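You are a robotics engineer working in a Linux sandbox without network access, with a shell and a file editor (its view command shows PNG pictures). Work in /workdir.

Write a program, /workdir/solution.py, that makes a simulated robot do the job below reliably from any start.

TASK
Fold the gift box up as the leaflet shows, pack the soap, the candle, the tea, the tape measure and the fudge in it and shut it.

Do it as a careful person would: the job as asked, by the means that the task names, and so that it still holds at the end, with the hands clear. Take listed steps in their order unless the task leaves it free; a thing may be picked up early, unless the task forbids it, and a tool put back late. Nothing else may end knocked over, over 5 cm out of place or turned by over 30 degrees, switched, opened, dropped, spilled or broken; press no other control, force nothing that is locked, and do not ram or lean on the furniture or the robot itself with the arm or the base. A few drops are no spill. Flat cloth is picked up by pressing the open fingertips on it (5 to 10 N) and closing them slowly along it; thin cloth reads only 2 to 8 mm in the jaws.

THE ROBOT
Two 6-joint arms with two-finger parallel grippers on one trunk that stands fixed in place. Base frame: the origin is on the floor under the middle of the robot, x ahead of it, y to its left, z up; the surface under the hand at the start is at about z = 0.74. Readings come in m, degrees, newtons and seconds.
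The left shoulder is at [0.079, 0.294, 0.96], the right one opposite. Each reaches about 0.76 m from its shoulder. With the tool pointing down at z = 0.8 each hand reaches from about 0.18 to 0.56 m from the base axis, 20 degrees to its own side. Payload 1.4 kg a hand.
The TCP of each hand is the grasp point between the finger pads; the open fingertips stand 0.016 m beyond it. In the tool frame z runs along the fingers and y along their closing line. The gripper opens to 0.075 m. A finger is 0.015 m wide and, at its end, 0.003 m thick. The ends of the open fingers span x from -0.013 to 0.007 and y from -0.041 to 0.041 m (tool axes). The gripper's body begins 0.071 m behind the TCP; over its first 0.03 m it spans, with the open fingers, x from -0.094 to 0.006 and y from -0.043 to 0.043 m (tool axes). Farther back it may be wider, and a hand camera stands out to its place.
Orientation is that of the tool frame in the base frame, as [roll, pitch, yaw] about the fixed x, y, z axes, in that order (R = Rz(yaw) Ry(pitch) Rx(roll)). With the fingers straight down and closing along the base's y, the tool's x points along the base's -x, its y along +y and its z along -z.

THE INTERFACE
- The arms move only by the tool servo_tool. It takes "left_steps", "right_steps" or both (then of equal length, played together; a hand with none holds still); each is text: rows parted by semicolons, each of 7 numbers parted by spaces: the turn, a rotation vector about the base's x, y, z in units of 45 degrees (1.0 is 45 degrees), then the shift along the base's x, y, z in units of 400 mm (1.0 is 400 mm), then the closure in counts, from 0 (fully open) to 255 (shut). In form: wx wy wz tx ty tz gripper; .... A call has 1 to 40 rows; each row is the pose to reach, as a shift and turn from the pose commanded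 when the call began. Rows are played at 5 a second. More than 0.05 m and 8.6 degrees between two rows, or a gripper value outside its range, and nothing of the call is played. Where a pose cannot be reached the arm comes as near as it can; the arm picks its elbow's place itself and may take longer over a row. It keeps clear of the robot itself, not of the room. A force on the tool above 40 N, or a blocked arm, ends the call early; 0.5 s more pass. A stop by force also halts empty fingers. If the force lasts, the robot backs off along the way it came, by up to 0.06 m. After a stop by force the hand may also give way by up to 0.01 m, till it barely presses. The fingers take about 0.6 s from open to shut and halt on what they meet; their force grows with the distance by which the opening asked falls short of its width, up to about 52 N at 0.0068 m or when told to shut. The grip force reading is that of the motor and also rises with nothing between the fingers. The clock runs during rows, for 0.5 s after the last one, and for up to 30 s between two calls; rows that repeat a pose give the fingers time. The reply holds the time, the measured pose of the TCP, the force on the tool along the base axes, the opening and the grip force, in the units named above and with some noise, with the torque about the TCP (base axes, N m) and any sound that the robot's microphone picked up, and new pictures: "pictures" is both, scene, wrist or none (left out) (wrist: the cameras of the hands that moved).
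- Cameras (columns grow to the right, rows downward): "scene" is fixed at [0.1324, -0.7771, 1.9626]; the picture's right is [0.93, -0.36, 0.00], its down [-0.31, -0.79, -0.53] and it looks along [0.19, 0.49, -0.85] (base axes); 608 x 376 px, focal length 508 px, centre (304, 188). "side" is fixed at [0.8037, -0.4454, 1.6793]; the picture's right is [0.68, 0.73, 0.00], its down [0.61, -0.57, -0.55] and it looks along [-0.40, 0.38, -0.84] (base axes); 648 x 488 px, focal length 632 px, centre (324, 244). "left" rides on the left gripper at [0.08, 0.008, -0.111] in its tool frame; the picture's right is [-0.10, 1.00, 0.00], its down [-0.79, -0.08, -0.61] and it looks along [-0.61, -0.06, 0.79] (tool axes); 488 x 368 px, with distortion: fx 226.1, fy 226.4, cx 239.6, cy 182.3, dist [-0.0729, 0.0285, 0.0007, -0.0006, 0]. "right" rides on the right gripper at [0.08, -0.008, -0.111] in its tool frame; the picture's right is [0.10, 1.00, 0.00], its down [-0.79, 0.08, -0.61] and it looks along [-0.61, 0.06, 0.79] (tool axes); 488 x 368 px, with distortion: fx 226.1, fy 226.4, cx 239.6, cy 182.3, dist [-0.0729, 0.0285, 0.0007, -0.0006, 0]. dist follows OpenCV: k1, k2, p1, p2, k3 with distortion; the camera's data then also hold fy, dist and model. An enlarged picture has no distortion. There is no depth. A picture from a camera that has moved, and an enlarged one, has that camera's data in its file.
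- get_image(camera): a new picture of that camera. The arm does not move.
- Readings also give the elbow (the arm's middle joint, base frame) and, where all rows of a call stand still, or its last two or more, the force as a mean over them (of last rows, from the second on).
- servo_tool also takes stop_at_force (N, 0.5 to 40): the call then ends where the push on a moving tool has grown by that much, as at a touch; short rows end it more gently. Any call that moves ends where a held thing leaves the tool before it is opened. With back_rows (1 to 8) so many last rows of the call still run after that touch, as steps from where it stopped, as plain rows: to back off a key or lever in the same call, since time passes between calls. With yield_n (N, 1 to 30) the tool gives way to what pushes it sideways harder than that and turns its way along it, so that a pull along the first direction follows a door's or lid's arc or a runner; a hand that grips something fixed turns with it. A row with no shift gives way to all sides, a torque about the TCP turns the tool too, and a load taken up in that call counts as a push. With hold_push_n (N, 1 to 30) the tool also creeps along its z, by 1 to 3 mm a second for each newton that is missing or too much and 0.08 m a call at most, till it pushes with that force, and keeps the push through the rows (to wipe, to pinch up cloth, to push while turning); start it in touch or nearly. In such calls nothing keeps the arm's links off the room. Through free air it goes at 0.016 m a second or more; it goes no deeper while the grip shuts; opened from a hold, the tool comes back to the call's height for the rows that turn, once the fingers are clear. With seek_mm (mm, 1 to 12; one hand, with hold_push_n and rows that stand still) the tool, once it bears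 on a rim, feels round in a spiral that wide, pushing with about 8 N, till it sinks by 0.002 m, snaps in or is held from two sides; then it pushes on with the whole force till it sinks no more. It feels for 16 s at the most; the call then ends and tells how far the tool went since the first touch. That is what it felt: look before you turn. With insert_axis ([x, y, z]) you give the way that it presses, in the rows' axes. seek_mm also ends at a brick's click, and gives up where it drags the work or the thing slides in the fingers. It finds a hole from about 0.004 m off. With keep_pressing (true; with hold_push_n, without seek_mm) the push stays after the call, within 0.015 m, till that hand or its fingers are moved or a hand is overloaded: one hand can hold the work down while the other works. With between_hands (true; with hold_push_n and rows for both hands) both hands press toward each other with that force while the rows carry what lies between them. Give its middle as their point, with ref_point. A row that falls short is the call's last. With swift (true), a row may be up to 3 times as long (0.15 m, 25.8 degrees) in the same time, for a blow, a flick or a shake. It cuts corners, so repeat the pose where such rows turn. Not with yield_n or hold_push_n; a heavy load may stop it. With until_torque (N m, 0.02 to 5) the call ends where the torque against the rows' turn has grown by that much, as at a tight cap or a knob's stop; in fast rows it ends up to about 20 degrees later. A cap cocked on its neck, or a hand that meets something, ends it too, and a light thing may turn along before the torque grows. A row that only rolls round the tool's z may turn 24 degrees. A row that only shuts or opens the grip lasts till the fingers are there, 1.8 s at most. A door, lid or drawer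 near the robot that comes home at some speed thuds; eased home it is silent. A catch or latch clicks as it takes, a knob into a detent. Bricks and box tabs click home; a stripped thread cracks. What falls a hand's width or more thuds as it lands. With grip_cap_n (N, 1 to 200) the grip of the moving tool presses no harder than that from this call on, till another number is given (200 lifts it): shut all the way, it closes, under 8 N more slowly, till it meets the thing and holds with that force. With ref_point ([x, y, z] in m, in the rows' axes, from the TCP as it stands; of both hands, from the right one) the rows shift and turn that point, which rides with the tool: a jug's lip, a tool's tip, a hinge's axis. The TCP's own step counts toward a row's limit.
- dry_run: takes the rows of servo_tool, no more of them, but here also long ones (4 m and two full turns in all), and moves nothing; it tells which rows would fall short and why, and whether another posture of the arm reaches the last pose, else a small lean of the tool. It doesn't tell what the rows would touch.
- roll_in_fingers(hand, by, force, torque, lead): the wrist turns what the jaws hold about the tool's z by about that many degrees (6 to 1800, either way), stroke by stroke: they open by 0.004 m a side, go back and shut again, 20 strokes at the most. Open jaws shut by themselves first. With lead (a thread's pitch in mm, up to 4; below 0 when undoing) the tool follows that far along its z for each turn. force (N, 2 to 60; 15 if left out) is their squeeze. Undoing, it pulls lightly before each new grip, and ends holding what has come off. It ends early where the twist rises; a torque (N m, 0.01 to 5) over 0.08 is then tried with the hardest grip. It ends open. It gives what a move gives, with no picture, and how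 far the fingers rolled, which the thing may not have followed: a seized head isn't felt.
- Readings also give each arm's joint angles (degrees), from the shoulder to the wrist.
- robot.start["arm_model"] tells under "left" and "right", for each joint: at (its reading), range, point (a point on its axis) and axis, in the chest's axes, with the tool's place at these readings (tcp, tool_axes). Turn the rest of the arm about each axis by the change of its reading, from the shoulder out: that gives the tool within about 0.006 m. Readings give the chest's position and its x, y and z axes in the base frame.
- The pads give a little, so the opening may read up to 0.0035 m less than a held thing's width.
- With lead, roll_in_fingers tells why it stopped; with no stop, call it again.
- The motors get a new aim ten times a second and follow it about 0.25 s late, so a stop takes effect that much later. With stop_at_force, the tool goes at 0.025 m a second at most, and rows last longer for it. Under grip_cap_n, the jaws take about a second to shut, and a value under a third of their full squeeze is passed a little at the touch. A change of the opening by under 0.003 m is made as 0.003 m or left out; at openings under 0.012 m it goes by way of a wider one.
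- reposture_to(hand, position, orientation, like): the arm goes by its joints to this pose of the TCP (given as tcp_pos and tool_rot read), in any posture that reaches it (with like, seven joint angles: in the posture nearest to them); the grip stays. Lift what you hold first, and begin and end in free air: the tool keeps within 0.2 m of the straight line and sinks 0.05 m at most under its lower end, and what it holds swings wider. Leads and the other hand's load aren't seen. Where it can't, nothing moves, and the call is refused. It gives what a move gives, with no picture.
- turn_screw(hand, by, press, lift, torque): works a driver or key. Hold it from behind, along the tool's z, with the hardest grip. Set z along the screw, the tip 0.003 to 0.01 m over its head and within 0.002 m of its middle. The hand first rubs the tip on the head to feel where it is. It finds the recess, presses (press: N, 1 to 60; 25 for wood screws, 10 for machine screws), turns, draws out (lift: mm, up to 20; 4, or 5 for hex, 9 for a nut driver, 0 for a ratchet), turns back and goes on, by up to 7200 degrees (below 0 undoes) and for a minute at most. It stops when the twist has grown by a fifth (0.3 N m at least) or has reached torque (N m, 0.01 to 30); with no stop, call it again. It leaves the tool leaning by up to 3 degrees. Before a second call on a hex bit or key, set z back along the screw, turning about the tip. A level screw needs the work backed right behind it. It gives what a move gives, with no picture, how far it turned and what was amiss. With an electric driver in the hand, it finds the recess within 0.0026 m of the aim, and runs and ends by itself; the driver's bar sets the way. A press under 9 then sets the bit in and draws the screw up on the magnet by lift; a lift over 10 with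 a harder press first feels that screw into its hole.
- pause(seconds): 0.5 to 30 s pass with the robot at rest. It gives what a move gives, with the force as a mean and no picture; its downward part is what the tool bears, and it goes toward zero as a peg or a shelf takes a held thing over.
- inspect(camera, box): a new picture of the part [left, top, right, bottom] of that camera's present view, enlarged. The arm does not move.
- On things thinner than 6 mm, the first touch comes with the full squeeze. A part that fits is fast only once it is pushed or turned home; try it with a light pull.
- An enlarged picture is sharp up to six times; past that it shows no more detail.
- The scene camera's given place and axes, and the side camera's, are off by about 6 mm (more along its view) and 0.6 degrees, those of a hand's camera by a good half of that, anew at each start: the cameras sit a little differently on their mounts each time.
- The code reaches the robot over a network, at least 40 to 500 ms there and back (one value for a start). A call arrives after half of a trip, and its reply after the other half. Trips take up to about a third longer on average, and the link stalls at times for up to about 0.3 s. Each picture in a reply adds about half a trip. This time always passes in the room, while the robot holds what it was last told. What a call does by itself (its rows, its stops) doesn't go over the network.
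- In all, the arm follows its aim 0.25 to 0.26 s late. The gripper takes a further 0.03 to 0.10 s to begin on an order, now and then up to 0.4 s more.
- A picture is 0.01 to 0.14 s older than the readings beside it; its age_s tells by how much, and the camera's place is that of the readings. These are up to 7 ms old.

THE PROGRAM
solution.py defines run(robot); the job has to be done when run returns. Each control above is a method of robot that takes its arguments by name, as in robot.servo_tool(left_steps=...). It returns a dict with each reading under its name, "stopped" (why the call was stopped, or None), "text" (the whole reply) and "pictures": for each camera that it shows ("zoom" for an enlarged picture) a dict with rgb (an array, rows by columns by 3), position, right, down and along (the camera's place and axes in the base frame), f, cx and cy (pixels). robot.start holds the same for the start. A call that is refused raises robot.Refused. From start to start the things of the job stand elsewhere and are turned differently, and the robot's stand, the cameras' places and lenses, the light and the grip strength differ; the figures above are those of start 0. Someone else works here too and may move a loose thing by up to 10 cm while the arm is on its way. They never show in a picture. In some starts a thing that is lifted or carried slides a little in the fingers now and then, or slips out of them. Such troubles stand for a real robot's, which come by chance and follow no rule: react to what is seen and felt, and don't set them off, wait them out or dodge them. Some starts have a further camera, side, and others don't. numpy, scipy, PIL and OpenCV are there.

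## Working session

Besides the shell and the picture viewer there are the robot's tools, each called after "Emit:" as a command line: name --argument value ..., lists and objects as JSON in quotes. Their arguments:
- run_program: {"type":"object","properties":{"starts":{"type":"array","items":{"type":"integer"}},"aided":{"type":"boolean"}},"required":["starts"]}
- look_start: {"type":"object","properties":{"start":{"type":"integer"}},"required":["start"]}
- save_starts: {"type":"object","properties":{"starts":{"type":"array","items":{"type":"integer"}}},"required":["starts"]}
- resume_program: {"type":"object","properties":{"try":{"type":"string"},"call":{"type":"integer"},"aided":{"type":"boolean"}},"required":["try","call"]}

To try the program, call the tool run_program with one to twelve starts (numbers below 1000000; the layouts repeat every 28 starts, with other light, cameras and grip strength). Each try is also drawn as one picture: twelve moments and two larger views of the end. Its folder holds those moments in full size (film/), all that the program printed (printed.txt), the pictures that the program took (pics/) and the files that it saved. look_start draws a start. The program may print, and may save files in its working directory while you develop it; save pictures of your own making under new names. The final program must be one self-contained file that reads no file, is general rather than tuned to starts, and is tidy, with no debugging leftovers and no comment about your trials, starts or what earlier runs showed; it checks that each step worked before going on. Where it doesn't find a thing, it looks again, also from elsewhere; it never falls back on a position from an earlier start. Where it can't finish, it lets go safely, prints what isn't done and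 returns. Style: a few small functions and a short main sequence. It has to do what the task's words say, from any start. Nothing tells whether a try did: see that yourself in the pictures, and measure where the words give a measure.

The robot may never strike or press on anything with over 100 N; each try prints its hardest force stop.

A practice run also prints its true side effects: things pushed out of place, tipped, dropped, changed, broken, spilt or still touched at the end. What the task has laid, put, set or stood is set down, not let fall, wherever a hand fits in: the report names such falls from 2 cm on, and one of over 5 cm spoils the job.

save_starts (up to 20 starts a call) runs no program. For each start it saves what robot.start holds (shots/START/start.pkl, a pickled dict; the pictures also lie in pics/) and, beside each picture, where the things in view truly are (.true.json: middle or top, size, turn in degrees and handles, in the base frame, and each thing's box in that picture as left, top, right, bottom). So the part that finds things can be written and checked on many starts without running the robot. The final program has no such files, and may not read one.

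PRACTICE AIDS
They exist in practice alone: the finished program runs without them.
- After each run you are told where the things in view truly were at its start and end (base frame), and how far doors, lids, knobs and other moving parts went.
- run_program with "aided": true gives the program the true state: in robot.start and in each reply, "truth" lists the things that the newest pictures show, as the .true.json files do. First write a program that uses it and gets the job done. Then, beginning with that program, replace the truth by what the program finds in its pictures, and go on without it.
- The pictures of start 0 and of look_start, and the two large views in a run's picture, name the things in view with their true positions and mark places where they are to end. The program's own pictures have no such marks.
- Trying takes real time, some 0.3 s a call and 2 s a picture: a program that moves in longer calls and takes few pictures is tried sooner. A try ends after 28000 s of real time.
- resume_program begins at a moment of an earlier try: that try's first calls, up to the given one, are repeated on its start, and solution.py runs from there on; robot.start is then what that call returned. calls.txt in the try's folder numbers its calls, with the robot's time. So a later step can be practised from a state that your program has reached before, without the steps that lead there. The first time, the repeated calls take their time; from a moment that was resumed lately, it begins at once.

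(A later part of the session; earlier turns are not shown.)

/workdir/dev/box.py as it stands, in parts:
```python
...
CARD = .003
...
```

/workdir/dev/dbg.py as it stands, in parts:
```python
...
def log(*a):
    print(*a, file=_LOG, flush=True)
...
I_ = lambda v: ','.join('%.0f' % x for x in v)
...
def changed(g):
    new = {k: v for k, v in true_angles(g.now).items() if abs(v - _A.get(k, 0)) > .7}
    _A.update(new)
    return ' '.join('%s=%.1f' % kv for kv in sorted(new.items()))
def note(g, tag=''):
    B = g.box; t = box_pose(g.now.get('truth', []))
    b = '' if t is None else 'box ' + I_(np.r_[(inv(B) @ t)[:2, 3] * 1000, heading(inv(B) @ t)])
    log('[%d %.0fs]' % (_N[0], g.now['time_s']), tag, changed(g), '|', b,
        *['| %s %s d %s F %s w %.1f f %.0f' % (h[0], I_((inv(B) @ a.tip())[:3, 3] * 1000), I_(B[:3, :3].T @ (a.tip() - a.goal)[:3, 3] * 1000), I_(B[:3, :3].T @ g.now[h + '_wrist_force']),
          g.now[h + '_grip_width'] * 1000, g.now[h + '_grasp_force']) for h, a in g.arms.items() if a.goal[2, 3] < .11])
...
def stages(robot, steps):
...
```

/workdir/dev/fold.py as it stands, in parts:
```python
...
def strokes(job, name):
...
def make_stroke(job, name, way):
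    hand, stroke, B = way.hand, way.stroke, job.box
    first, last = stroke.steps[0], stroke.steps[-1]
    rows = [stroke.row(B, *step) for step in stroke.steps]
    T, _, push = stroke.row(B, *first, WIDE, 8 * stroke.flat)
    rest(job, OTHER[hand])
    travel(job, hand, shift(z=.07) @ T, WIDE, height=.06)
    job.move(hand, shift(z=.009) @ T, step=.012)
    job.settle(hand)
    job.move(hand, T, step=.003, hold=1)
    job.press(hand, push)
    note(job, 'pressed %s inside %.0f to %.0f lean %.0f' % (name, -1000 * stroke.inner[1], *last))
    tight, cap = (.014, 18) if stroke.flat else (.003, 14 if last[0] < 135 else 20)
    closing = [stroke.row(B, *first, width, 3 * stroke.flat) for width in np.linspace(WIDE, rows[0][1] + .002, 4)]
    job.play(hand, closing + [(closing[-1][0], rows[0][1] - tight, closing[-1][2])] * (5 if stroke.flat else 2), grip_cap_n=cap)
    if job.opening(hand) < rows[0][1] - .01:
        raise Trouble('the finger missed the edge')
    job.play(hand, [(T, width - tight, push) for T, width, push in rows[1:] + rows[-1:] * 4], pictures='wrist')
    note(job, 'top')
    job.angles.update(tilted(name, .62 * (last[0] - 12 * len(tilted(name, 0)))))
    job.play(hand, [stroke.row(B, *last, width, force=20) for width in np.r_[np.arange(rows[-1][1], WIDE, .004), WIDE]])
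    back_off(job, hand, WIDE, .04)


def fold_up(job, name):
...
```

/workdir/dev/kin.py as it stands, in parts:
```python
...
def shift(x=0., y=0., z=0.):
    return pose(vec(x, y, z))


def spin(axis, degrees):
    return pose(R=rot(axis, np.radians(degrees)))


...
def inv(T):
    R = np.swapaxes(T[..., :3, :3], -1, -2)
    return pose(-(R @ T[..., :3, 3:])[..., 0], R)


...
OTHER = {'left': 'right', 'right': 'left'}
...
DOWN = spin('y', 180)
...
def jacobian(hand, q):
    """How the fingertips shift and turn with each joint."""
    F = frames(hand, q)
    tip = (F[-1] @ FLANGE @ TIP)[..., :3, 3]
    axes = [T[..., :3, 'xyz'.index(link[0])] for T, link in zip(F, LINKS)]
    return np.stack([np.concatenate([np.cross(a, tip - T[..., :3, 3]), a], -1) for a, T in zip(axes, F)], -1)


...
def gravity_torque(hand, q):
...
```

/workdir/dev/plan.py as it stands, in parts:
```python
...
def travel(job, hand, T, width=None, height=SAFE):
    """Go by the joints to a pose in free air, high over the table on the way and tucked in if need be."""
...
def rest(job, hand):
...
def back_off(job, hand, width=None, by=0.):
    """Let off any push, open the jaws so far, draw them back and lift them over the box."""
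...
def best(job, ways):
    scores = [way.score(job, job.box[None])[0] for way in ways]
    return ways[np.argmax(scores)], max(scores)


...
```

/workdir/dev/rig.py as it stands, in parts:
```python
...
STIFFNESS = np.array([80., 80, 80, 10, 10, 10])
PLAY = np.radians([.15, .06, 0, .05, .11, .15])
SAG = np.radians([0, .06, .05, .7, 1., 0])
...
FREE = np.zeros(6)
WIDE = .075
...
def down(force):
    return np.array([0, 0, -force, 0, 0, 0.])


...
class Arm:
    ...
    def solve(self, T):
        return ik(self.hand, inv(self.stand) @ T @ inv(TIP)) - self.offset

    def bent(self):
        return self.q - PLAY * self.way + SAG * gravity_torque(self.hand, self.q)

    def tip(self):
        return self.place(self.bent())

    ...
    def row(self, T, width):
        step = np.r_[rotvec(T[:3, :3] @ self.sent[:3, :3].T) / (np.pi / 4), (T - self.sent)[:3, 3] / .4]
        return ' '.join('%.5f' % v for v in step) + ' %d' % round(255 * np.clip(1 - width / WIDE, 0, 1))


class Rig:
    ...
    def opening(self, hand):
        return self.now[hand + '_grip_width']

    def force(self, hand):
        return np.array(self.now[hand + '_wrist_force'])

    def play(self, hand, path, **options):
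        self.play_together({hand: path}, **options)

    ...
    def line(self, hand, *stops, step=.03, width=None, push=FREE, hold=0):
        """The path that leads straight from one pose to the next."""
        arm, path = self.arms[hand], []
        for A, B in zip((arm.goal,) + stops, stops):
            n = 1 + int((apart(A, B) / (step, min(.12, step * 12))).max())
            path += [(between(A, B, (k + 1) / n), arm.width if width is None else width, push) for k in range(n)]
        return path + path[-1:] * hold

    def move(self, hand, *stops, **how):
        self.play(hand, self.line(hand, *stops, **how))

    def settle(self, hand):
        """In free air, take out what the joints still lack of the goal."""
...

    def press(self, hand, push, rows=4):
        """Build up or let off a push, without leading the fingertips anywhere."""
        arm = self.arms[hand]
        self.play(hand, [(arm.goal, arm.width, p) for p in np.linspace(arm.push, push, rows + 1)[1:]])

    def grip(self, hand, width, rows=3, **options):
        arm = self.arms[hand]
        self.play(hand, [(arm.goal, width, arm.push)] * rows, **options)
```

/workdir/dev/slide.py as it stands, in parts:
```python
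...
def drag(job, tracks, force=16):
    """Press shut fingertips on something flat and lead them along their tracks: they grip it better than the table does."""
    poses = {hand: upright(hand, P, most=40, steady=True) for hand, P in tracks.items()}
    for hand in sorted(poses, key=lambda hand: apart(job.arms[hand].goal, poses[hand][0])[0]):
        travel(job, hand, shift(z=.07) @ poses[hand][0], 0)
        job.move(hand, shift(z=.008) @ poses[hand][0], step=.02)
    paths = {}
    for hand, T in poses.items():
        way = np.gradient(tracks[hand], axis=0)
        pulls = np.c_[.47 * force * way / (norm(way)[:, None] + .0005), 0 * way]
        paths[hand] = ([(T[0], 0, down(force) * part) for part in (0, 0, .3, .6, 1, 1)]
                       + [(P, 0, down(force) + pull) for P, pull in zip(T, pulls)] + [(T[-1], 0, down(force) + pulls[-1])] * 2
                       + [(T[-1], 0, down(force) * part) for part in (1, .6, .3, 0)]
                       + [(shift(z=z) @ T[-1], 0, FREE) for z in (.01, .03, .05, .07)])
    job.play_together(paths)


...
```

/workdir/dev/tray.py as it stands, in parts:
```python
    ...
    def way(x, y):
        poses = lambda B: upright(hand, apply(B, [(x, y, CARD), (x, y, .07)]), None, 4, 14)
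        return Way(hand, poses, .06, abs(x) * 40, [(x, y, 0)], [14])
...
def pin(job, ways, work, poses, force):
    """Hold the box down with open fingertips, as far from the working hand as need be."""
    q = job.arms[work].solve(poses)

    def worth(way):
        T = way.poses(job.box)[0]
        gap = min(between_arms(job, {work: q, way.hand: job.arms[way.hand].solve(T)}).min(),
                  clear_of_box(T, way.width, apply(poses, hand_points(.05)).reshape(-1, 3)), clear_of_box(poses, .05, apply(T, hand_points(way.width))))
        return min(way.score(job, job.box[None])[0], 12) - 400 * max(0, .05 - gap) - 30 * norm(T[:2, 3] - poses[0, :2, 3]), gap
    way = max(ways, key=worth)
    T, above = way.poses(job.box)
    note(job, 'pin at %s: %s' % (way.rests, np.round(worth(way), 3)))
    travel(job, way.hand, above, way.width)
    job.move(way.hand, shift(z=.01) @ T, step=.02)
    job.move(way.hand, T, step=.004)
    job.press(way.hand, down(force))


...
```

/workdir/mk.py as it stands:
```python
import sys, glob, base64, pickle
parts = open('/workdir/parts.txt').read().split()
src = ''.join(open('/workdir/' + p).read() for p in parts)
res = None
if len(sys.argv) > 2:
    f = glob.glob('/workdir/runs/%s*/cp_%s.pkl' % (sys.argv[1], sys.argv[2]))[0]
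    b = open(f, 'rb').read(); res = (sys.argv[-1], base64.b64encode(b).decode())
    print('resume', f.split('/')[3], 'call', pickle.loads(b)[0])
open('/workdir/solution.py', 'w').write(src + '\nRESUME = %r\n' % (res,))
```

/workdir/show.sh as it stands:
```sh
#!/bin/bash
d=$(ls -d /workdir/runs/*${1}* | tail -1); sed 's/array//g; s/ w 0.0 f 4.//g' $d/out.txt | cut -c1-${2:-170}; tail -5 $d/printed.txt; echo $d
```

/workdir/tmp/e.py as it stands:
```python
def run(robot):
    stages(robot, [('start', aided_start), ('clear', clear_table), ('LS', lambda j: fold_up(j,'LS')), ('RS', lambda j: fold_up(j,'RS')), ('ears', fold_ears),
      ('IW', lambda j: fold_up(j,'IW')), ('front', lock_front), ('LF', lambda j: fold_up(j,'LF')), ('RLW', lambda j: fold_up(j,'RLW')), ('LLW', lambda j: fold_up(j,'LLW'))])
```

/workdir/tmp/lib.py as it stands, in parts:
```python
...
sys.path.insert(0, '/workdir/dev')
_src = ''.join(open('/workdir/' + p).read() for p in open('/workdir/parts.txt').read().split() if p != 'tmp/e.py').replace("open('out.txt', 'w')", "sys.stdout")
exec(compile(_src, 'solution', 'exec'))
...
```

```bash
cd /workdir; ./show.sh "" 150 | sed 's/| r .*| r//' | head -120
```

```text
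[322 799s] pin at [(0, 0.035, 0)]: [5.264 0.054]  | box 0,0,0
[332 835s] rolling FW=80.8 IW=18.3 LBE=82.1 LFE=89.1 LS=89.9 RBE=82.3 RFE=90.8 RS=90.2 WT=90.1 | box 0,0,0 | l -1,-86,40 d -1,-3,-12 F 1,1,5 w 47.4 f 
[333 837s] rolling IW=19.2 RFE=89.9 | box 0,0,0 | l 1,-84,41 d 1,-4,-3 F 3,-1,9 w 44.5 f 1 | r 4,37,-1 d 4,2,-4 F -1,0,19
[334 840s] rolling FW=89.4 IW=33.6 WT=96.6 | box 0,0,0 | l -1,-74,22 d -1,5,-13 F 1,-1,3 w 41.3 f 0 | r 4,37,-1 d 4,2,-4 F -1,-0,20
[335 841s] rolling IW=46.0 WT=97.6 | box 0,0,0 | l -1,-75,15 d -1,4,-9 F 2,-3,6 w 35.2 f 2 | r 4,37,-1 d 4,2,-4 F 0,1,20
  NOTE 336 stopped in row 5 (left hand): the held thing left the tool; the commanded pose is now the measured one
[336 843s] rolling IW=55.4 | box 0,0,0 | l 0,-77,10 d 0,0,0 F 0,0,0 w 30.1 f 3 | r 2,35,3 d 0,0,0 F 1,2,6
  NOTE 337 stopped in row 2 (left hand): the held thing left the tool; the commanded pose is now the measured one
[337 845s] rolling IW=58.6 | box 0,0,0 | l 0,-78,10 d 0,0,0 F 1,1,-0 w 27.8 f 3 | r 3,35,4 d 0,0,0 F 0,3,4
[338 847s] rolling IW=71.3 LS=89.2 RS=89.2 WT=90.5 | box 0,1,0 | l -1,-79,11 d -1,9,0 F 3,-6,-1 w 22.4 f 25 | r 4,37,-1 d 4,2,-4 F 1,1,19
[339 849s] rolling IW=108.9 LS=88.4 RS=88.4 WT=71.3 | box 0,1,0 | l -1,-84,11 d -1,3,1 F 1,-5,1 w 8.6 f 44 | r 4,37,-1 d 4,2,-4 F 1,1,20
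[340 851s] rolling  | box 0,1,0 | l -1,-85,13 d -1,3,2 F 2,-5,-6 w 8.6 f 44 | r 5,37,-1 d 5,2,-4 F 1,2,21
[341 853s] rolling  | box 0,1,0 | l -2,-85,9 d -2,3,-2 F -3,-5,17 w 8.6 f 44 | r 4,37,-1 d 4,2,-4 F 0,2,20
[342 855s] rolling IW=108.1 WT=72.1 | box 0,1,0 | l -2,-85,8 d -2,2,-2 F -1,-5,17 w 9.0 f 23 | r 4,37,-1 d 4,2,-4 F 0,3,20
[345 862s] look IW=103.4 WT=75.5 | box 0,1,0 | l -5,-84,73 d -5,4,3 F 0,1,-0 w 30.4 f 0 | r -1,35,70 d -1,-0,-0 F 0,-0,-0
CHECKPOINT front 345
[352 877s] pressed LF inside 12 to 42 lean 30  | box 0,0,0 | r 7,339,-5 d 7,-0,-6 F -1,-4,24 w 74.2 f 0
[354 888s] top LF=36.9 | box -0,3,0 | r 6,330,8 d 6,7,-9 F -1,4,20 w 37.1 f 8
[357 894s] look LF=15.2 | box 0,0,0 | r 3,316,85 d 3,1,-4 F -0,0,-2 w 73.6 f 0
[363 904s] pressed LF inside 29 to 82 lean 38  | box 0,0,0 | r 5,323,-5 d 5,0,-8 F -2,1,25 w 73.6 f 0
[365 911s] top LF=79.7 | box 0,0,0 | r 2,305,12 d 2,-0,-9 F 2,1,22 w 47.7 f 0
[368 916s] look LF=39.4 | box 0,0,0 | r -1,293,91 d -1,3,-2 F 1,-1,-2 w 74.9 f 0
[374 926s] pressed LF inside 36 to 158 lean 38  | box 0,0,0 | r 6,315,-3 d 6,-0,-6 F -1,2,25 w 74.6 f 0
[376 936s] top LF=162.2 | box 0,0,0 | r 4,278,1 d 4,-6,-9 F 1,4,24 w 11.8 f 0
[379 944s] look LF=88.4 | box 0,0,0 | r -2,283,93 d -2,-0,0 F 1,-0,-1 w 74.9 f 0
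CHECKPOINT LF 379
[385 955s] pressed RLW inside 12 to 42 lean 30  | box 0,0,0 | r 120,244,-2 d 13,2,-3 F -1,-1,23 w 74.9 f 0
  NOTE 386 stopped in row 2 (right hand): the force on the tool passed its limit at 40 N (the readings are from after the stop); the commanded pose is
trying again: stopped in row 2 (right hand): the force on the tool passed its limit at 40 N (the readings are from after the stop); the commanded pose
[388 960s] look  | box -0,-1,0 | r 117,244,69 d 4,-1,-2 F 0,-1,-2 w 74.6 f 0
[394 968s] pressed RLW inside 12 to 43 lean 30  | box 0,0,0 | r 120,241,-4 d 12,-1,-5 F -1,2,27 w 74.2 f 0
[396 980s] top  | box 1,1,0 | r 89,242,8 d -2,0,-9 F 1,1,21 w 34.2 f 0
[399 986s] look  | box 1,1,0 | r 84,242,88 d 1,-0,-1 F 1,0,-1 w 74.9 f 0
[405 996s] pressed RLW inside 12 to 42 lean 30  | box 0,0,0 | r 120,243,-5 d 13,1,-6 F -4,-1,27 w 74.6 f 0
  NOTE 406 stopped in row 3 (right hand): the force on the tool passed its limit at 40 N (the readings are from after the stop); the commanded pose is
trying again: stopped in row 3 (right hand): the force on the tool passed its limit at 40 N (the readings are from after the stop); the commanded pose
[408 1000s] look RLW=1.3 | box -2,-4,2 | r 117,243,67 d 5,-1,-4 F 0,-0,-2 w 74.9 f 0
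[414 1009s] pressed RLW inside 12 to 43 lean 30  | box 0,0,0 | r 123,240,-5 d 15,-2,-7 F 1,1,27 w 74.9 f 0
[416 1020s] top RLW=0.6 | box 0,1,-1 | r 90,242,8 d -1,-0,-9 F 0,-0,22 w 35.5 f 0
[419 1026s] look  | box 0,1,-1 | r 84,242,85 d 2,0,-3 F -1,0,-2 w 73.3 f 0
[425 1036s] pressed RLW inside 12 to 43 lean 30  | box -0,-1,-0 | r 123,239,-5 d 15,-3,-6 F 1,1,26 w 73.3 f 0
[427 1047s] top  | box -1,0,-0 | r 92,241,8 d 1,-1,-9 F 1,-0,20 w 35.2 f 0
[430 1053s] look  | box -1,0,-0 | r 85,243,90 d 2,1,1 F -1,-1,-1 w 74.9 f 0
[436 1063s] pressed RLW inside 12 to 42 lean 30  | box 0,0,-0 | r 118,241,-3 d 11,-1,-4 F -4,2,25 w 74.2 f 0
[438 1074s] top  | box 2,0,-0 | r 92,242,8 d 1,0,-9 F 1,-0,18 w 34.9 f 0
[441 1080s] look  | box 2,0,-0 | r 84,241,91 d 2,-1,2 F 0,0,-0 w 73.3 f 0
[447 1090s] pressed RLW inside 12 to 42 lean 30  | box -1,0,-0 | r 119,240,-3 d 12,-2,-4 F -1,2,24 w 73.3 f 0
[449 1101s] top  | box 0,0,-0 | r 89,242,7 d -3,-0,-9 F 1,0,21 w 33.3 f 0
[452 1107s] look  | box 0,0,-0 | r 84,241,86 d 1,-1,-2 F 0,0,-1 w 74.9 f 0
[458 1117s] pressed RLW inside 12 to 43 lean 30  | box 0,0,-0 | r 119,240,-3 d 12,-2,-4 F 1,2,26 w 74.9 f 0
[460 1128s] top  | box 0,1,-1 | r 89,241,8 d -2,-1,-9 F 1,0,20 w 35.8 f 0
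[463 1134s] look  | box 0,1,-1 | r 85,241,89 d 3,-1,0 F 0,-1,-0 w 74.9 f 0
[469 1144s] pressed RLW inside 12 to 43 lean 30  | box 0,0,0 | r 120,242,-5 d 12,-0,-6 F -1,1,27 w 74.6 f 0
[471 1156s] top  | box 1,-0,0 | r 89,243,8 d -3,1,-9 F 2,1,21 w 35.8 f 0
[474 1161s] look  | box 1,-0,0 | r 84,240,87 d 2,-2,-2 F 1,1,-2 w 74.6 f 0
[480 1172s] pressed RLW inside 12 to 43 lean 30  | box 0,0,0 | r 127,240,-5 d 20,-2,-6 F 3,1,30 w 74.6 f 0
trying again: the finger missed the edge
[483 1179s] look  | box 0,0,0 | r 103,240,69 d 6,-2,-3 F 0,1,-1 w 55.4 f 0
[489 1188s] pressed RLW inside 12 to 43 lean 30  | box 0,0,0 | r 119,241,-3 d 11,-1,-4 F -4,1,24 w 74.9 f 0
[491 1199s] top RLW=6.5 | box 1,-0,0 | r 92,241,8 d 0,-1,-9 F 2,0,20 w 35.8 f 0
[494 1205s] look  | box 1,-0,0 | r 85,241,90 d 2,-1,1 F 1,0,-1 w 74.9 f 0
[500 1214s] pressed RLW inside 12 to 42 lean 29  | box 0,0,0 | r 120,241,1 d 12,-1,-4 F 1,3,26 w 74.6 f 0
[502 1225s] top RLW=33.9 | box 0,1,0 | r 98,242,9 d 7,-0,-7 F 3,0,20 w 36.8 f 11
[505 1231s] look RLW=9.8 | box -1,0,1 | r 89,241,90 d 6,-1,1 F 1,0,-1 w 74.9 f 0
TROUBLE the RLW does not stay up
[505 1231s]   | box 0,0,-0 | r 94,239,90 d 6,-1,1 F 1,0,-1 w 74.9 f 0
/workdir/runs/056_start8
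```

```bash
cd /workdir; python3 - <<'EOF'
s = open('dev/rig.py').read()
s = s.replace('''        return self.q - PLAY * self.way + SAG * gravity_torque(self.hand, self.q)
''', '''        return self.q - PLAY * self.way + SAG * (gravity_torque(self.hand, self.q) - self.push @ jacobian(self.hand, self.q))

    def pressing(self, T, push):
        """Pushes that build up to the one given: the fingertips first sink straight in, so that they do not skid."""
        J = jacobian(self.hand, self.solve(T))
        sinking = np.linalg.solve(J / STIFFNESS @ J.T + 1e-7 * np.eye(6), down(.007))
        return [sinking / 2, sinking, *np.linspace(sinking, push, 5), push]
''')
s = s.replace('''    def press(self, hand, push, rows=4):
        """Build up or let off a push, without leading the fingertips anywhere."""
        arm = self.arms[hand]
        self.play(hand, [(arm.goal, arm.width, p) for p in np.linspace(arm.push, push, rows + 1)[1:]])
''', '''    def press(self, hand, T, push):
        """Set the fingertips down from just above a pose, and push there."""
        arm = self.arms[hand]
        self.play(hand, self.line(hand, T, step=.004) + [(T, arm.width, p) for p in arm.pressing(T, push)])
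''')
open('dev/rig.py', 'w').write(s)
s = open('dev/fold.py').read()
s = s.replace('''    job.move(hand, T, step=.003, hold=1)
    job.press(hand, push)
''', '''    job.press(hand, T, push)
''')
open('dev/fold.py', 'w').write(s)
s = open('dev/tray.py').read()
s = s.replace('''    job.move(way.hand, T, step=.004)
    job.press(way.hand, down(force))
''', '''    job.press(way.hand, T, down(force))
''')
open('dev/tray.py', 'w').write(s)
s = open('dev/slide.py').read()
s = s.replace("[(T[0], 0, down(force) * part) for part in (0, 0, .3, .6, 1, 1)]", "[(T[0], 0, push) for push in [FREE] + job.arms[hand].pressing(T[0], down(force))]")
open('dev/slide.py', 'w').write(s)
open('tmp/e.py', 'w').write('''def seat(job):
    hand = job.front
    rest(job, OTHER[hand])
    for x, f in ((0, 15), (0, 28), (.045, 28), (-.045, 28)):
        T = job.box @ shift(x, -.087, .052) @ spin('z', 90) @ DOWN
        travel(job, hand, shift(z=.04) @ T, 0)
        job.move(hand, shift(z=.008) @ T, step=.012); job.settle(hand)
        job.press(hand, T, down(f)); job.grip(hand, 0, 3, pictures='wrist'); note(job, 'on top'); log(job.now['text'][-300:] if x == 0 else '')
        back_off(job, hand); job.grip(hand, 0, 1, pictures='wrist'); note(job, 'off')
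def run(robot):
    stages(robot, [('front', 0), ('seat', seat), ('RLW', lambda j: fold_up(j,'RLW')), ('LLW', lambda j: fold_up(j,'LLW')), ('LF', lambda j: fold_up(j,'LF'))])
''')
EOF
python3 mk.py 056 front
```

```text
resume 056_start8 call 345
```

Emit:
resume_program --try "runs/056_start8" --call 345 --aided true

```text
start 8: the program ran to its end; ended at 1430 s after 225 calls; force stops 0; side effects: none; picture: runs/057_start8/film.png
truly, at the start (base frame, m): gift box middle [0.424, 0.001, 0.741], turned -173.0 degrees; soap middle [0.319, 0.248, 0.75], turned 177.0 degrees; gift box inside top [0.424, -0.001, 0.743], turned -173.0 degrees; candle middle [0.412, 0.268, 0.75], turned 73.0 degrees; tea middle [0.542, 0.242, 0.75], turned -84.0 degrees; tape measure middle [0.35, -0.38, 0.749], turned 42.0 degrees; fudge middle [0.391, -0.501, 0.75], turned 57.0 degrees; gift box right lid wing middle [0.353, -0.241, 0.741], turned to 0.0 degrees (shut 90.0, open 0.0); gift box right back ear middle [0.329, -0.128, 0.741], turned to 0.0 degrees (shut 90.0, open 0.0); gift box lid middle [0.453, -0.224, 0.741], turned to 0.0 degrees (shut 90.0, open 0.0); gift box back wall middle [0.439, -0.114, 0.741], turned to -0.0 degrees (shut 90.0, open 0.0); gift box right side middle [0.313, -0.013, 0.741], turned to 0.0 degrees (shut 90.0, open 0.0); gift box lid flap middle [0.467, -0.33, 0.741], turned to 0.0 degrees (shut 90.0, open 0.0); gift box left lid wing middle [0.554, -0.214, 0.741], turned to 0.0 degrees (shut 90.0, open 0.0); gift box left back ear middle [0.549, -0.099, 0.741], turned to 0.0 degrees (shut 90.0, open 0.0); gift box left side middle [0.534, 0.016, 0.741], turned to 0.0 degrees (shut 90.0, open 0.0)
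truly, at the end (base frame, m): gift box middle [0.32, 0.035, 0.742], turned -170.0 degrees; soap middle [0.402, 0.567, 0.75], turned -150.0 degrees; gift box inside top [0.32, 0.033, 0.743], turned -170.0 degrees; candle middle [0.313, 0.562, 0.75], turned 29.0 degrees; tape measure middle [0.47, -0.558, 0.749], turned -31.0 degrees; fudge middle [0.391, -0.501, 0.75], turned 57.0 degrees; gift box left lid wing middle [0.449, -0.176, 0.759], turned to 65.2 degrees (shut 90.0, open 0.0); gift box lid middle [0.36, -0.189, 0.741], turned to 0.0 degrees (shut 90.0, open 0.0); gift box left back ear middle [0.395, -0.045, 0.766], turned to 81.7 degrees (shut 90.0, open 0.0); gift box back wall middle [0.34, -0.08, 0.742], turned to -0.0 degrees (shut 90.0, open 0.0); gift box right lid wing middle [0.278, -0.207, 0.761], turned to 84.4 degrees (shut 90.0, open 0.0); gift box lid flap middle [0.379, -0.294, 0.742], turned to 0.4 degrees (shut 90.0, open 0.0); gift box right back ear middle [0.277, -0.066, 0.766], turned to 81.9 degrees (shut 90.0, open 0.0); gift box left side middle [0.405, 0.05, 0.766], turned to 89.2 degrees (shut 90.0, open 0.0); gift box right side middle [0.234, 0.019, 0.766], turned to 89.2 degrees (shut 90.0, open 0.0); gift box wall top middle [0.304, 0.122, 0.791], turned to 90.5 degrees (shut 90.0, open 0.0)
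truly, parts that move: gift box right lid wing turns from 90 (shut) to 0 (open) degrees: 0 at the start, 0 to 156.4 on the way, 84.4 at the end; gift box right back ear turns from 90 (shut) to 0 (open) degrees: 0 at the start, 0 to 82.4 on the way, 81.9 at the end; gift box lid turns from 90 (shut) to 0 (open) degrees: 0 at the start, -0.1 to 0.2 on the way, 0 at the end; gift box back wall turns from 90 (shut) to 0 (open) degrees: -0 at the start, -0.7 to 0.1 on the way, -0 at the end; gift box right side turns from 90 (shut) to 0 (open) degrees: 0 at the start, 0 to 90.2 on the way, 89.2 at the end; gift box lid flap turns from 90 (shut) to 0 (open) degrees: 0 at the start, 0 to 0.4 on the way, 0.4 at the end; gift box left lid wing turns from 90 (shut) to 0 (open) degrees: 0 at the start, 0 to 123.8 on the way, 65.2 at the end; gift box left back ear turns from 90 (shut) to 0 (open) degrees: 0 at the start, 0 to 82.2 on the way, 81.7 at the end
```

```bash
cd /workdir; ./show.sh "" 150 | sed 's/| r .*| r//' | head -120
```

```text
  NOTE 351 heard: click, click
[352 878s] on top FW=89.5 IW=93.9 LBE=82.1 LFE=89.6 LS=88.9 RBE=82.3 RFE=89.6 RS=88.9 WT=85.2 | box 0,0,0 | l -0,-86,52 d -0,1,0 F 0,1,19 w 0.0 f 37
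 [-60.3, 0.1, 0.0, 94.4, 54.5, 90.7, -0.3]
right_elbow: [0.07, -0.3181, 1.2241]
left joints allow a turn about the tool's z of: [80.0, -160.0]
chest position: [-0.0003, -0.0002, 0.9599]
chest axes: [[1.0, 0.0, 0.0002], [0.0, 1.0, 0.0001], [-0.0002, -0.0001, 1.0]]
stops so far: 1, the hardest at 40 N
[354 881s] off  | box 0,0,0 | l -3,-83,73 d -3,4,3 F 0,0,-1 w 0.0 f 37
[360 890s] on top IW=88.8 WT=90.4 | box 0,0,0 | l 2,-89,51 d 2,-2,-1 F 1,1,29 w 0.0 f 37
s: [-60.3, 0.0, 0.0, 94.5, 54.5, 90.8, -0.3]
right_elbow: [0.07, -0.317, 1.224]
left joints allow a turn about the tool's z of: [80.0, -160.0]
chest position: [-0.0004, -0.0002, 0.9599]
chest axes: [[1.0, 0.0, 0.0004], [0.0, 1.0, 0.0001], [-0.0004, -0.0001, 1.0]]
stops so far: 1, the hardest at 40 N
[362 893s] off  | box 0,0,0 | l -3,-85,75 d -3,2,5 F 2,-0,-2 w 0.0 f 37
[368 902s] on top  | box 0,0,0 | l 46,-89,52 d 1,-2,0 F -0,1,27 w 0.0 f 37

[370 905s] off  | box 0,0,0 | l 43,-86,77 d -2,1,7 F 1,-0,-1 w 0.0 f 37
[376 914s] on top  | box 0,0,0 | l -43,-90,49 d 2,-3,-3 F 1,1,29 w 0.0 f 38

[378 917s] off  | box 0,0,0 | l -45,-86,73 d 0,1,3 F 0,-0,-2 w 0.0 f 37
CHECKPOINT seat 378
[384 936s] pressed RLW inside 12 to 42 lean 30  | box 0,0,0 | r 115,238,-0 d 8,-4,-1 F -3,2,26 w 74.6 f 0
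[386 947s] top  | box 1,-0,0 | r 94,240,14 d 3,-2,-3 F 1,2,21 w 35.5 f 0
[389 953s] look  | box 1,-0,0 | r 84,240,89 d 1,-2,0 F 0,0,-1 w 74.9 f 0
[394 963s] pressed RLW inside 12 to 42 lean 30  | box 0,0,0 | r 118,238,-1 d 10,-4,-2 F 3,2,26 w 74.9 f 0
[396 974s] top RLW=1.1 | box 0,0,-1 | r 96,240,14 d 5,-2,-3 F 2,0,19 w 34.9 f 0
[399 980s] look  | box 0,0,-1 | r 84,243,88 d 1,1,-1 F -0,1,-1 w 74.9 f 0
[404 990s] pressed RLW inside 12 to 43 lean 30  | box 0,0,-0 | r 117,238,-2 d 9,-4,-3 F 1,2,25 w 74.9 f 0
[406 1001s] top RLW=34.4 | box 0,1,-0 | r 101,239,15 d 10,-3,-1 F 2,1,20 w 37.4 f 15
[409 1007s] look RLW=12.2 | box -1,0,-0 | r 81,242,88 d -1,-0,-0 F 1,1,-1 w 74.9 f 0
[414 1017s] pressed RLW inside 29 to 65 lean 30  | box 0,0,-0 | r 91,240,2 d 0,-2,-1 F -1,0,22 w 74.9 f 0
[416 1023s] top RLW=61.3 | box 1,1,-0 | r 83,241,19 d 5,-1,0 F 3,1,20 w 54.7 f 0
[419 1029s] look RLW=28.9 | box 1,-0,-0 | r 62,242,91 d -4,-0,2 F -0,0,-1 w 74.2 f 0
[424 1038s] pressed RLW inside 32 to 120 lean 30  | box 0,0,-0 | r 91,239,0 d 4,-3,-3 F -1,2,24 w 74.2 f 0
[426 1047s] top RLW=62.0 | box -3,-1,2 | r 86,242,17 d 24,0,5 F 4,-0,21 w 34.6 f 10
[429 1054s] look RLW=34.6 | box -5,-2,3 | r 59,243,88 d -3,1,-0 F 1,1,-0 w 74.6 f 0
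spot [0.323 0.02 ] -164 score 12.0 (here 3.7)
drag 11/11 by -40,-45 -40,271
[436 1084s] look  | box 7,-4,-4 | l -26,-42,76 d 3,4,3 F 0,-0,-1 w 0.0 f 37 | r -30,269,72 d -1,-1,-1 F -0,-1,-1
[442 1100s] pressed RLW inside 34 to 119 lean 30  | box 0,0,1 | r 93,268,2 d 7,-4,-1 F -3,-1,23 w 74.9 f 0
[444 1108s] top RLW=62.0 | box -1,-1,2 | r 88,271,17 d 27,-1,5 F 5,-0,20 w 34.6 f 15
[447 1115s] look RLW=34.7 | box -2,-1,3 | r 60,274,89 d -1,2,0 F -0,0,-1 w 74.9 f 0
[452 1124s] pressed RLW inside 34 to 119 lean 30  | box 0,0,0 | r 87,240,2 d 1,-2,-1 F -2,2,20 w 74.9 f 0
[454 1132s] top RLW=116.0 | box 0,0,0 | r 68,242,14 d 7,-0,2 F 4,1,19 w 29.8 f 0
[457 1139s] look RLW=61.6 | box 0,0,0 | r 57,242,93 d -4,-0,4 F -1,0,-1 w 74.9 f 0
[462 1149s] pressed RLW inside 43 to 160 lean 30  | box 0,0,0 | r 81,239,0 d 5,-3,-3 F -0,2,25 w 74.9 f 0
[464 1158s] top RLW=156.4 | box 0,0,0 | r 56,241,11 d 9,-1,2 F 4,0,21 w 17.9 f 0
[467 1165s] look RLW=84.8 | box 0,0,0 | r 51,243,91 d -1,1,2 F 0,1,-1 w 74.6 f 0
CHECKPOINT RLW 467
[472 1179s] pressed LLW inside 12 to 43 lean 30  | box 0,0,0 | r -106,212,4 d 2,0,3 F 3,1,26 w 74.2 f 0
trying again: the finger missed the edge
[475 1190s] look LLW=1.0 | box -1,0,-1 | r -98,211,75 d -1,-1,4 F -0,1,-1 w 54.4 f 0
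[480 1198s] pressed LLW inside 12 to 43 lean 30  | box -0,-2,-0 | r -106,213,3 d 1,1,2 F 6,-1,26 w 74.2 f 0
trying again: the finger missed the edge
[483 1210s] look  | box 0,-3,-0 | r -95,212,74 d 2,0,3 F 1,-0,-1 w 54.4 f 0
[488 1218s] pressed LLW inside 12 to 43 lean 30  | box -0,-1,-0 | r -108,213,4 d -0,1,2 F 5,1,26 w 74.2 f 0
trying again: the finger missed the edge
[491 1229s] look  | box -0,-2,-1 | r -98,210,73 d -1,-2,2 F -1,-1,-0 w 54.7 f 0
[496 1237s] pressed LLW inside 12 to 43 lean 30  | box 0,0,0 | r -105,215,3 d 3,3,2 F 2,0,26 w 74.2 f 0
trying again: the finger missed the edge
[499 1248s] look  | box -0,-1,-1 | r -95,213,74 d 2,1,3 F 1,-0,-2 w 56.6 f 0
[504 1257s] pressed LLW inside 12 to 43 lean 30  | box 0,0,-0 | r -100,215,3 d 7,3,2 F 5,-2,27 w 73.9 f 0
[506 1268s] top  | box -2,0,1 | r -94,212,15 d -2,-0,-1 F -2,0,15 w 35.5 f 0
[509 1274s] look  | box -2,0,-0 | r -83,205,87 d -0,2,-2 F -0,-1,-1 w 74.9 f 0
[514 1284s] pressed LLW inside 12 to 42 lean 30  | box 0,0,-0 | r -108,212,3 d -0,-0,2 F 6,-1,26 w 74.6 f 0
trying again: the finger missed the edge
[517 1295s] look  | box -0,-1,-0 | r -99,214,78 d -2,2,7 F 2,-0,-1 w 54.4 f 0
[522 1303s] pressed LLW inside 12 to 43 lean 30  | box 0,0,-0 | r -107,213,3 d 1,1,2 F 3,1,25 w 74.6 f 0
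trying again: the finger missed the edge
[525 1314s] look  | box -0,-1,-1 | r -96,210,72 d 1,-2,1 F 1,-1,-1 w 56.6 f 0
[529 1322s] pressed LLW inside 12 to 43 lean 30  | box -0,-1,1 | r -109,214,3 d -1,2,2 F 3,-0,25 w 74.2 f 0
trying again: the finger missed the edge
[532 1332s] look  | box -0,-2,0 | r -99,212,74 d -2,0,3 F 0,1,-1 w 54.7 f 0
[537 1341s] pressed LLW inside 12 to 43 lean 30  | box 0,0,0 | r -109,212,3 d -1,0,1 F 2,-0,25 w 74.6 f 0
trying again: the finger missed the edge
[540 1352s] look  | box -1,0,0 | r -99,210,74 d -2,-2,3 F 2,0,-1 w 54.4 f 0
[545 1360s] pressed LLW inside 12 to 43 lean 30  | box 0,0,0 | r -107,213,3 d 0,1,2 F 1,0,26 w 74.9 f 0
[547 1372s] top LLW=34.7 | box -2,-1,0 | r -101,209,17 d -10,-3,0 F -4,1,15 w 37.8 f 10
[550 1378s] look LLW=12.5 | box -0,-2,0 | r -86,199,88 d -3,-4,-1 F -0,-0,-1 w 74.9 f 0
[555 1387s] pressed LLW inside 29 to 79 lean 38  | box 0,0,0 | r -88,215,4 d 3,3,1 F -2,-1,25 w 74.6 f 0
[557 1399s] top LLW=69.0 | box 0,0,-1 | r -79,211,23 d -5,-1,2 F -4,0,15 w 49.6 f 0
[560 1405s] look LLW=33.6 | box 0,0,-1 | r -59,205,93 d 0,2,-0 F -0,1,-1 w 74.9 f 0
[565 1415s] pressed LLW inside 34 to 118 lean 30 LLW=32.3 | box 1,-0,-0 | r -79,215,4 d 7,3,1 F 1,-1,27 w 74.9 f 0
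[567 1423s] top LLW=123.8 | box 1,-0,-0 | r -60,212,14 d 2,0,2 F -1,-0,16 w 29.4 f 2
[570 1430s] look LLW=65.2 | box 0,0,-0 | r -61,207,88 d -0,3,-1 F -0,1,-1 w 74.6 f 0
TROUBLE the LLW does not stay up
[570 1430s]   | box 0,0,-0 | r -61,207,88 d -0,3,-1 F -0,1,-1 w 74.6 f 0
/workdir/runs/057_start8
```

```bash
cd /workdir; ls runs | tail -3; ls runs/057_start8 | tr '\n' ' '; du -sh runs; df -h /workdir | tail -1; ls runs/057_start8/pics | tail -12
```

```text
055_start8
056_start8
057_start8
calls.txt cp_389.pkl cp_399.pkl cp_409.pkl cp_419.pkl cp_429.pkl cp_436.pkl cp_447.pkl cp_457.pkl cp_467.pkl cp_475.pkl cp_483.pkl cp_491.pkl cp_499.pkl cp_509.pkl cp_517.pkl cp_525.pkl cp_532.pkl cp_540.pkl cp_550.pkl cp_560.pkl cp_570.pkl cp_RLW.pkl cp_seat.pkl film film.png out.txt pics printed.txt solution.py 682M	runs
/dev/vda        252G  2.2G   79G   3% /
608_right.json
608_right.png
611_scene.json
611_scene.png
618_right.json
618_right.png
621_scene.json
621_scene.png
628_right.json
628_right.png
631_scene.json
631_scene.png
```

```bash
cd /workdir; cat > tmp/e.py <<'EOF'
def st(job, hand, H, tag):
    a = job.arms[hand]; T = inv(H) @ a.tip(); G = inv(H) @ a.goal
    lean = lambda T: np.degrees(np.arctan2(T[1, 2], -T[2, 2]))
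    w = job.opening(hand); s = np.sign(T[1, 1])
    tips = [T[:3, 3] + k * s * w / 2 * T[:3, 1] + (0, 0, CARD / 2) for k in (-1, 1)]
    log('  %-8s lean %.1f (%.1f) inner %.1f,%.1f outer %.1f,%.1f x %.1f F %s w %.1f f %.0f' % (tag, lean(T), lean(G), *(1000 * tips[0][1:]), *(1000 * tips[1][1:]), 1000 * T[0, 3], I_(H[:3, :3].T @ job.force(hand)), 1000 * w, job.now[hand + '_grasp_force']), changed(job))
def exp(job):
    rest(job, 'left')
    for name in ('RLW', 'LLW'):
        way = best(job, strokes(job, name))[0]
        hand, S, B = way.hand, way.stroke, job.box; H = B @ S.crease; arm = job.arms[hand]
        for lean, share in ((-3.3, 8), (-2.3, 11), (0, 0), (-2.3, 0)):
            T, _, push = S.row(B, 0, lean, WIDE, share, 22)
            log(name, hand, 'lean', lean, 'share', share, np.degrees(arm.solve(T)).round())
            travel(job, hand, shift(z=.07) @ T, WIDE, height=.06)
            job.move(hand, shift(z=.009) @ T, step=.012); job.settle(hand); st(job, hand, H, 'hover')
            job.move(hand, T, step=.004); st(job, hand, H, 'at')
            P = arm.pressing(T, push)
            job.play(hand, [(T, WIDE, p) for p in P[:2]]); st(job, hand, H, 'sunk')
            job.play(hand, [(T, WIDE, p) for p in P[2:5]]); st(job, hand, H, 'half')
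            job.play(hand, [(T, WIDE, p) for p in P[5:]]); st(job, hand, H, 'full')
            back_off(job, hand)
def run(robot):
    stages(robot, [('seat', 0), ('x', exp)])
EOF
python3 mk.py 057 seat
```

```text
resume 057_start8 call 378
```

Emit:
resume_program --try "runs/057_start8" --call 378 --aided true

```text
start 8: the program ran to its end; ended at 1037 s after 73 calls; force stops 0; side effects: none; picture: runs/058_start8/film.png
truly, at the start (base frame, m): gift box middle [0.424, 0.001, 0.741], turned -173.0 degrees; soap middle [0.319, 0.248, 0.75], turned 177.0 degrees; gift box inside top [0.424, -0.001, 0.743], turned -173.0 degrees; candle middle [0.412, 0.268, 0.75], turned 73.0 degrees; tea middle [0.542, 0.242, 0.75], turned -84.0 degrees; tape measure middle [0.35, -0.38, 0.749], turned 42.0 degrees; fudge middle [0.391, -0.501, 0.75], turned 57.0 degrees; gift box right lid wing middle [0.353, -0.241, 0.741], turned to 0.0 degrees (shut 90.0, open 0.0); gift box right back ear middle [0.329, -0.128, 0.741], turned to 0.0 degrees (shut 90.0, open 0.0); gift box lid middle [0.453, -0.224, 0.741], turned to 0.0 degrees (shut 90.0, open 0.0); gift box back wall middle [0.439, -0.114, 0.741], turned to -0.0 degrees (shut 90.0, open 0.0); gift box right side middle [0.313, -0.013, 0.741], turned to 0.0 degrees (shut 90.0, open 0.0); gift box lid flap middle [0.467, -0.33, 0.741], turned to 0.0 degrees (shut 90.0, open 0.0); gift box left lid wing middle [0.554, -0.214, 0.741], turned to 0.0 degrees (shut 90.0, open 0.0); gift box left back ear middle [0.549, -0.099, 0.741], turned to 0.0 degrees (shut 90.0, open 0.0); gift box left side middle [0.534, 0.016, 0.741], turned to 0.0 degrees (shut 90.0, open 0.0)
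truly, at the end (base frame, m): gift box middle [0.388, 0.035, 0.742], turned -167.0 degrees; soap middle [0.402, 0.567, 0.75], turned -150.0 degrees; gift box inside top [0.388, 0.033, 0.743], turned -167.0 degrees; candle middle [0.313, 0.562, 0.75], turned 29.0 degrees; tape measure middle [0.47, -0.558, 0.749], turned -31.0 degrees; fudge middle [0.391, -0.501, 0.75], turned 57.0 degrees; gift box left lid wing middle [0.538, -0.168, 0.742], turned to 0.5 degrees (shut 90.0, open 0.0); gift box lid middle [0.438, -0.187, 0.741], turned to 0.1 degrees (shut 90.0, open 0.0); gift box left back ear middle [0.466, -0.042, 0.766], turned to 82.1 degrees (shut 90.0, open 0.0); gift box back wall middle [0.414, -0.079, 0.742], turned to -0.1 degrees (shut 90.0, open 0.0); gift box lid flap middle [0.462, -0.291, 0.742], turned to 0.3 degrees (shut 90.0, open 0.0); gift box right back ear middle [0.35, -0.068, 0.766], turned to 82.3 degrees (shut 90.0, open 0.0); gift box left side middle [0.473, 0.054, 0.766], turned to 89.3 degrees (shut 90.0, open 0.0); gift box right lid wing middle [0.341, -0.213, 0.742], turned to 0.3 degrees (shut 90.0, open 0.0); leaflet middle [0.777, -0.1, 0.873], turned -103.0 degrees; gift box right side middle [0.303, 0.015, 0.766], turned to 89.2 degrees (shut 90.0, open 0.0)
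truly, parts that move: gift box right lid wing turns from 90 (shut) to 0 (open) degrees: 0 at the start, 0 to 0.4 on the way, 0.3 at the end; gift box right back ear turns from 90 (shut) to 0 (open) degrees: 0 at the start, 0 to 82.3 on the way, 82.3 at the end; gift box lid turns from 90 (shut) to 0 (open) degrees: 0 at the start, -0.1 to 0.1 on the way, 0.1 at the end; gift box back wall turns from 90 (shut) to 0 (open) degrees: -0 at the start, -0.7 to 0.1 on the way, -0.1 at the end; gift box right side turns from 90 (shut) to 0 (open) degrees: 0 at the start, 0 to 89.3 on the way, 89.2 at the end; gift box lid flap turns from 90 (shut) to 0 (open) degrees: 0 at the start, 0 to 0.3 on the way, 0.3 at the end; gift box left lid wing turns from 90 (shut) to 0 (open) degrees: 0 at the start, 0 to 0.5 on the way, 0.5 at the end; gift box left back ear turns from 90 (shut) to 0 (open) degrees: 0 at the start, 0 to 82.1 on the way, 82.1 at the end
```

```bash
cd /workdir; ./show.sh "" 130
```

```text
RLW right lean -3.3 share 8 [  7.  22.  47. -75.  -1. -84.]
  hover    lean -2.2 (-3.3) inner -4.5,9.2 outer 70.3,6.4 x -0.2 F -0,1,1 w 74.9 f 0 LBE=82.1 LS=89.3 RBE=82.3 RFE=89.6 RS=89.3
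  at       lean -1.9 (-3.3) inner -3.7,2.6 outer 71.2,0.0 x 1.4 F -2,0,7 w 74.9 f 0 
  sunk     lean -1.8 (-3.3) inner -3.0,1.9 outer 71.6,-0.5 x 1.5 F -3,4,14 w 74.6 f 0 
  half     lean -2.3 (-3.3) inner -5.2,2.4 outer 69.3,-0.6 x 2.1 F -4,1,21 w 74.6 f 0 
  full     lean -1.5 (-3.3) inner -0.7,-1.1 outer 73.9,-3.1 x 3.8 F -2,0,25 w 74.6 f 0 
RLW right lean -2.3 share 11 [  7.  23.  46. -73.  -1. -84.]
  hover    lean -1.6 (-2.3) inner -7.3,11.3 outer 67.6,9.3 x 1.4 F 1,-1,-2 w 74.9 f 0 
  at       lean -1.6 (-2.3) inner -5.4,2.3 outer 69.5,0.2 x 0.8 F 1,2,3 w 74.9 f 0 
  sunk     lean -1.6 (-2.3) inner -5.5,2.1 outer 69.4,-0.0 x 1.4 F -1,3,10 w 74.9 f 0 
  half     lean -1.9 (-2.3) inner -6.7,1.7 outer 68.2,-0.7 x 1.7 F -1,3,19 w 74.9 f 0 
  full     lean -1.6 (-2.3) inner -4.5,1.1 outer 70.3,-1.1 x 3.1 F 0,2,24 w 74.9 f 0 
RLW right lean 0 share 0 [  7.  24.  43. -70.  -1. -85.]
  hover    lean 0.5 (-0.0) inner -8.1,10.8 outer 66.8,11.4 x 0.9 F -1,-1,-1 w 74.9 f 0 
  at       lean 0.5 (-0.0) inner -7.5,2.4 outer 67.4,3.2 x 1.3 F -1,-1,5 w 74.9 f 0 
  sunk     lean 0.5 (-0.0) inner -7.2,2.2 outer 67.4,2.9 x 0.5 F -2,3,12 w 74.6 f 0 
  half     lean 0.3 (-0.0) inner -8.3,2.4 outer 66.6,2.8 x 1.6 F -2,1,18 w 74.9 f 0 
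  full     lean 0.4 (-0.0) inner -7.0,1.3 outer 67.9,1.9 x 3.0 F 0,-2,24 w 74.9 f 0 
RLW right lean -2.3 share 0 [  7.  23.  46. -73.  -1. -84.]
  hover    lean -1.8 (-2.3) inner -8.7,8.9 outer 66.2,6.5 x -0.1 F -1,-2,-2 w 74.9 f 0 
  at       lean -2.0 (-2.3) inner -9.2,2.5 outer 65.7,-0.1 x -0.2 F -0,0,4 w 74.9 f 0 
  sunk     lean -2.0 (-2.3) inner -9.1,2.2 outer 65.8,-0.4 x 0.3 F -1,1,11 w 74.9 f 0 
  half     lean -2.2 (-2.3) inner -9.9,2.3 outer 64.9,-0.5 x 1.1 F -3,-1,18 w 74.9 f 0 
  full     lean -1.6 (-2.3) inner -7.3,-0.9 outer 67.6,-3.0 x 2.7 F -1,-1,23 w 74.9 f 0 
LLW right lean -3.3 share 8 [ 28.  75. -49. -22. -12.  74.]
  hover    lean -3.8 (-3.3) inner -14.7,11.7 outer 60.0,6.9 x 0.3 F -0,1,-1 w 74.9 f 0 
  at       lean -4.6 (-3.3) inner -21.6,5.3 outer 53.1,-0.7 x 0.2 F 1,-4,4 w 74.9 f 0 
  sunk     lean -4.6 (-3.3) inner -21.4,5.5 outer 53.3,-0.5 x -0.4 F 1,-6,7 w 74.9 f 0 
  half     lean -4.5 (-3.3) inner -20.1,6.2 outer 54.3,0.5 x -0.1 F 1,-8,16 w 74.6 f 0 
  full     lean -4.7 (-3.3) inner -20.6,5.8 outer 53.4,-0.0 x 2.6 F -2,-3,26 w 74.2 f 0 
LLW right lean -2.3 share 11 [ 28.  73. -46. -24. -12.  74.]
  hover    lean -3.5 (-2.3) inner -17.3,6.0 outer 57.5,1.5 x 1.1 F 1,-4,1 w 74.9 f 0 
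  at       lean -3.1 (-2.3) inner -16.1,3.3 outer 58.7,-0.6 x 0.8 F -4,2,9 w 74.9 f 0 
  sunk     lean -3.1 (-2.3) inner -16.6,3.2 outer 58.2,-0.7 x 1.2 F -1,-4,6 w 74.9 f 0 
  half     lean -2.6 (-2.3) inner -14.7,3.7 outer 59.8,0.6 x 0.8 F -3,-1,18 w 74.6 f 0 
  full     lean -2.5 (-2.3) inner -15.6,2.9 outer 58.9,-0.0 x 2.5 F -1,-1,25 w 74.6 f 0 
LLW right lean 0 share 0 [ 28.  69. -39. -30. -13.  74.]
  hover    lean -0.7 (-0.0) inner -16.6,8.0 outer 58.3,7.1 x 0.7 F 1,-4,0 w 74.9 f 0 
  at       lean -0.9 (-0.0) inner -17.2,2.5 outer 57.7,1.4 x 0.5 F 1,-1,2 w 74.9 f 0 
  sunk     lean -0.9 (-0.0) inner -17.0,3.0 outer 57.9,2.0 x 0.5 F 0,-1,4 w 74.9 f 0 
  half     lean -0.8 (-0.0) inner -16.6,2.8 outer 58.3,1.9 x 0.9 F -2,3,17 w 74.9 f 0 
  full     lean -0.9 (-0.0) inner -16.4,3.7 outer 58.5,2.7 x 2.3 F 1,-1,25 w 74.9 f 0 
LLW right lean -2.3 share 0 [ 28.  73. -46. -24. -12.  74.]
  hover    lean -2.3 (-2.3) inner -12.7,15.6 outer 62.1,12.8 x 1.9 F -0,-1,-0 w 74.9 f 0 
  at       lean -3.5 (-2.3) inner -19.9,4.4 outer 54.9,-0.1 x 2.6 F -1,-2,4 w 74.9 f 0 
  sunk     lean -3.5 (-2.3) inner -20.1,4.1 outer 54.6,-0.4 x 2.6 F -1,-3,5 w 74.9 f 0 
  half     lean -3.6 (-2.3) inner -19.1,5.3 outer 55.4,1.0 x 2.1 F -1,-5,14 w 74.6 f 0 
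  full     lean -3.5 (-2.3) inner -19.2,4.8 outer 54.9,1.1 x 2.3 F -2,-5,25 w 74.2 f 0 
CHECKPOINT x 451
/workdir/runs/058_start8
```

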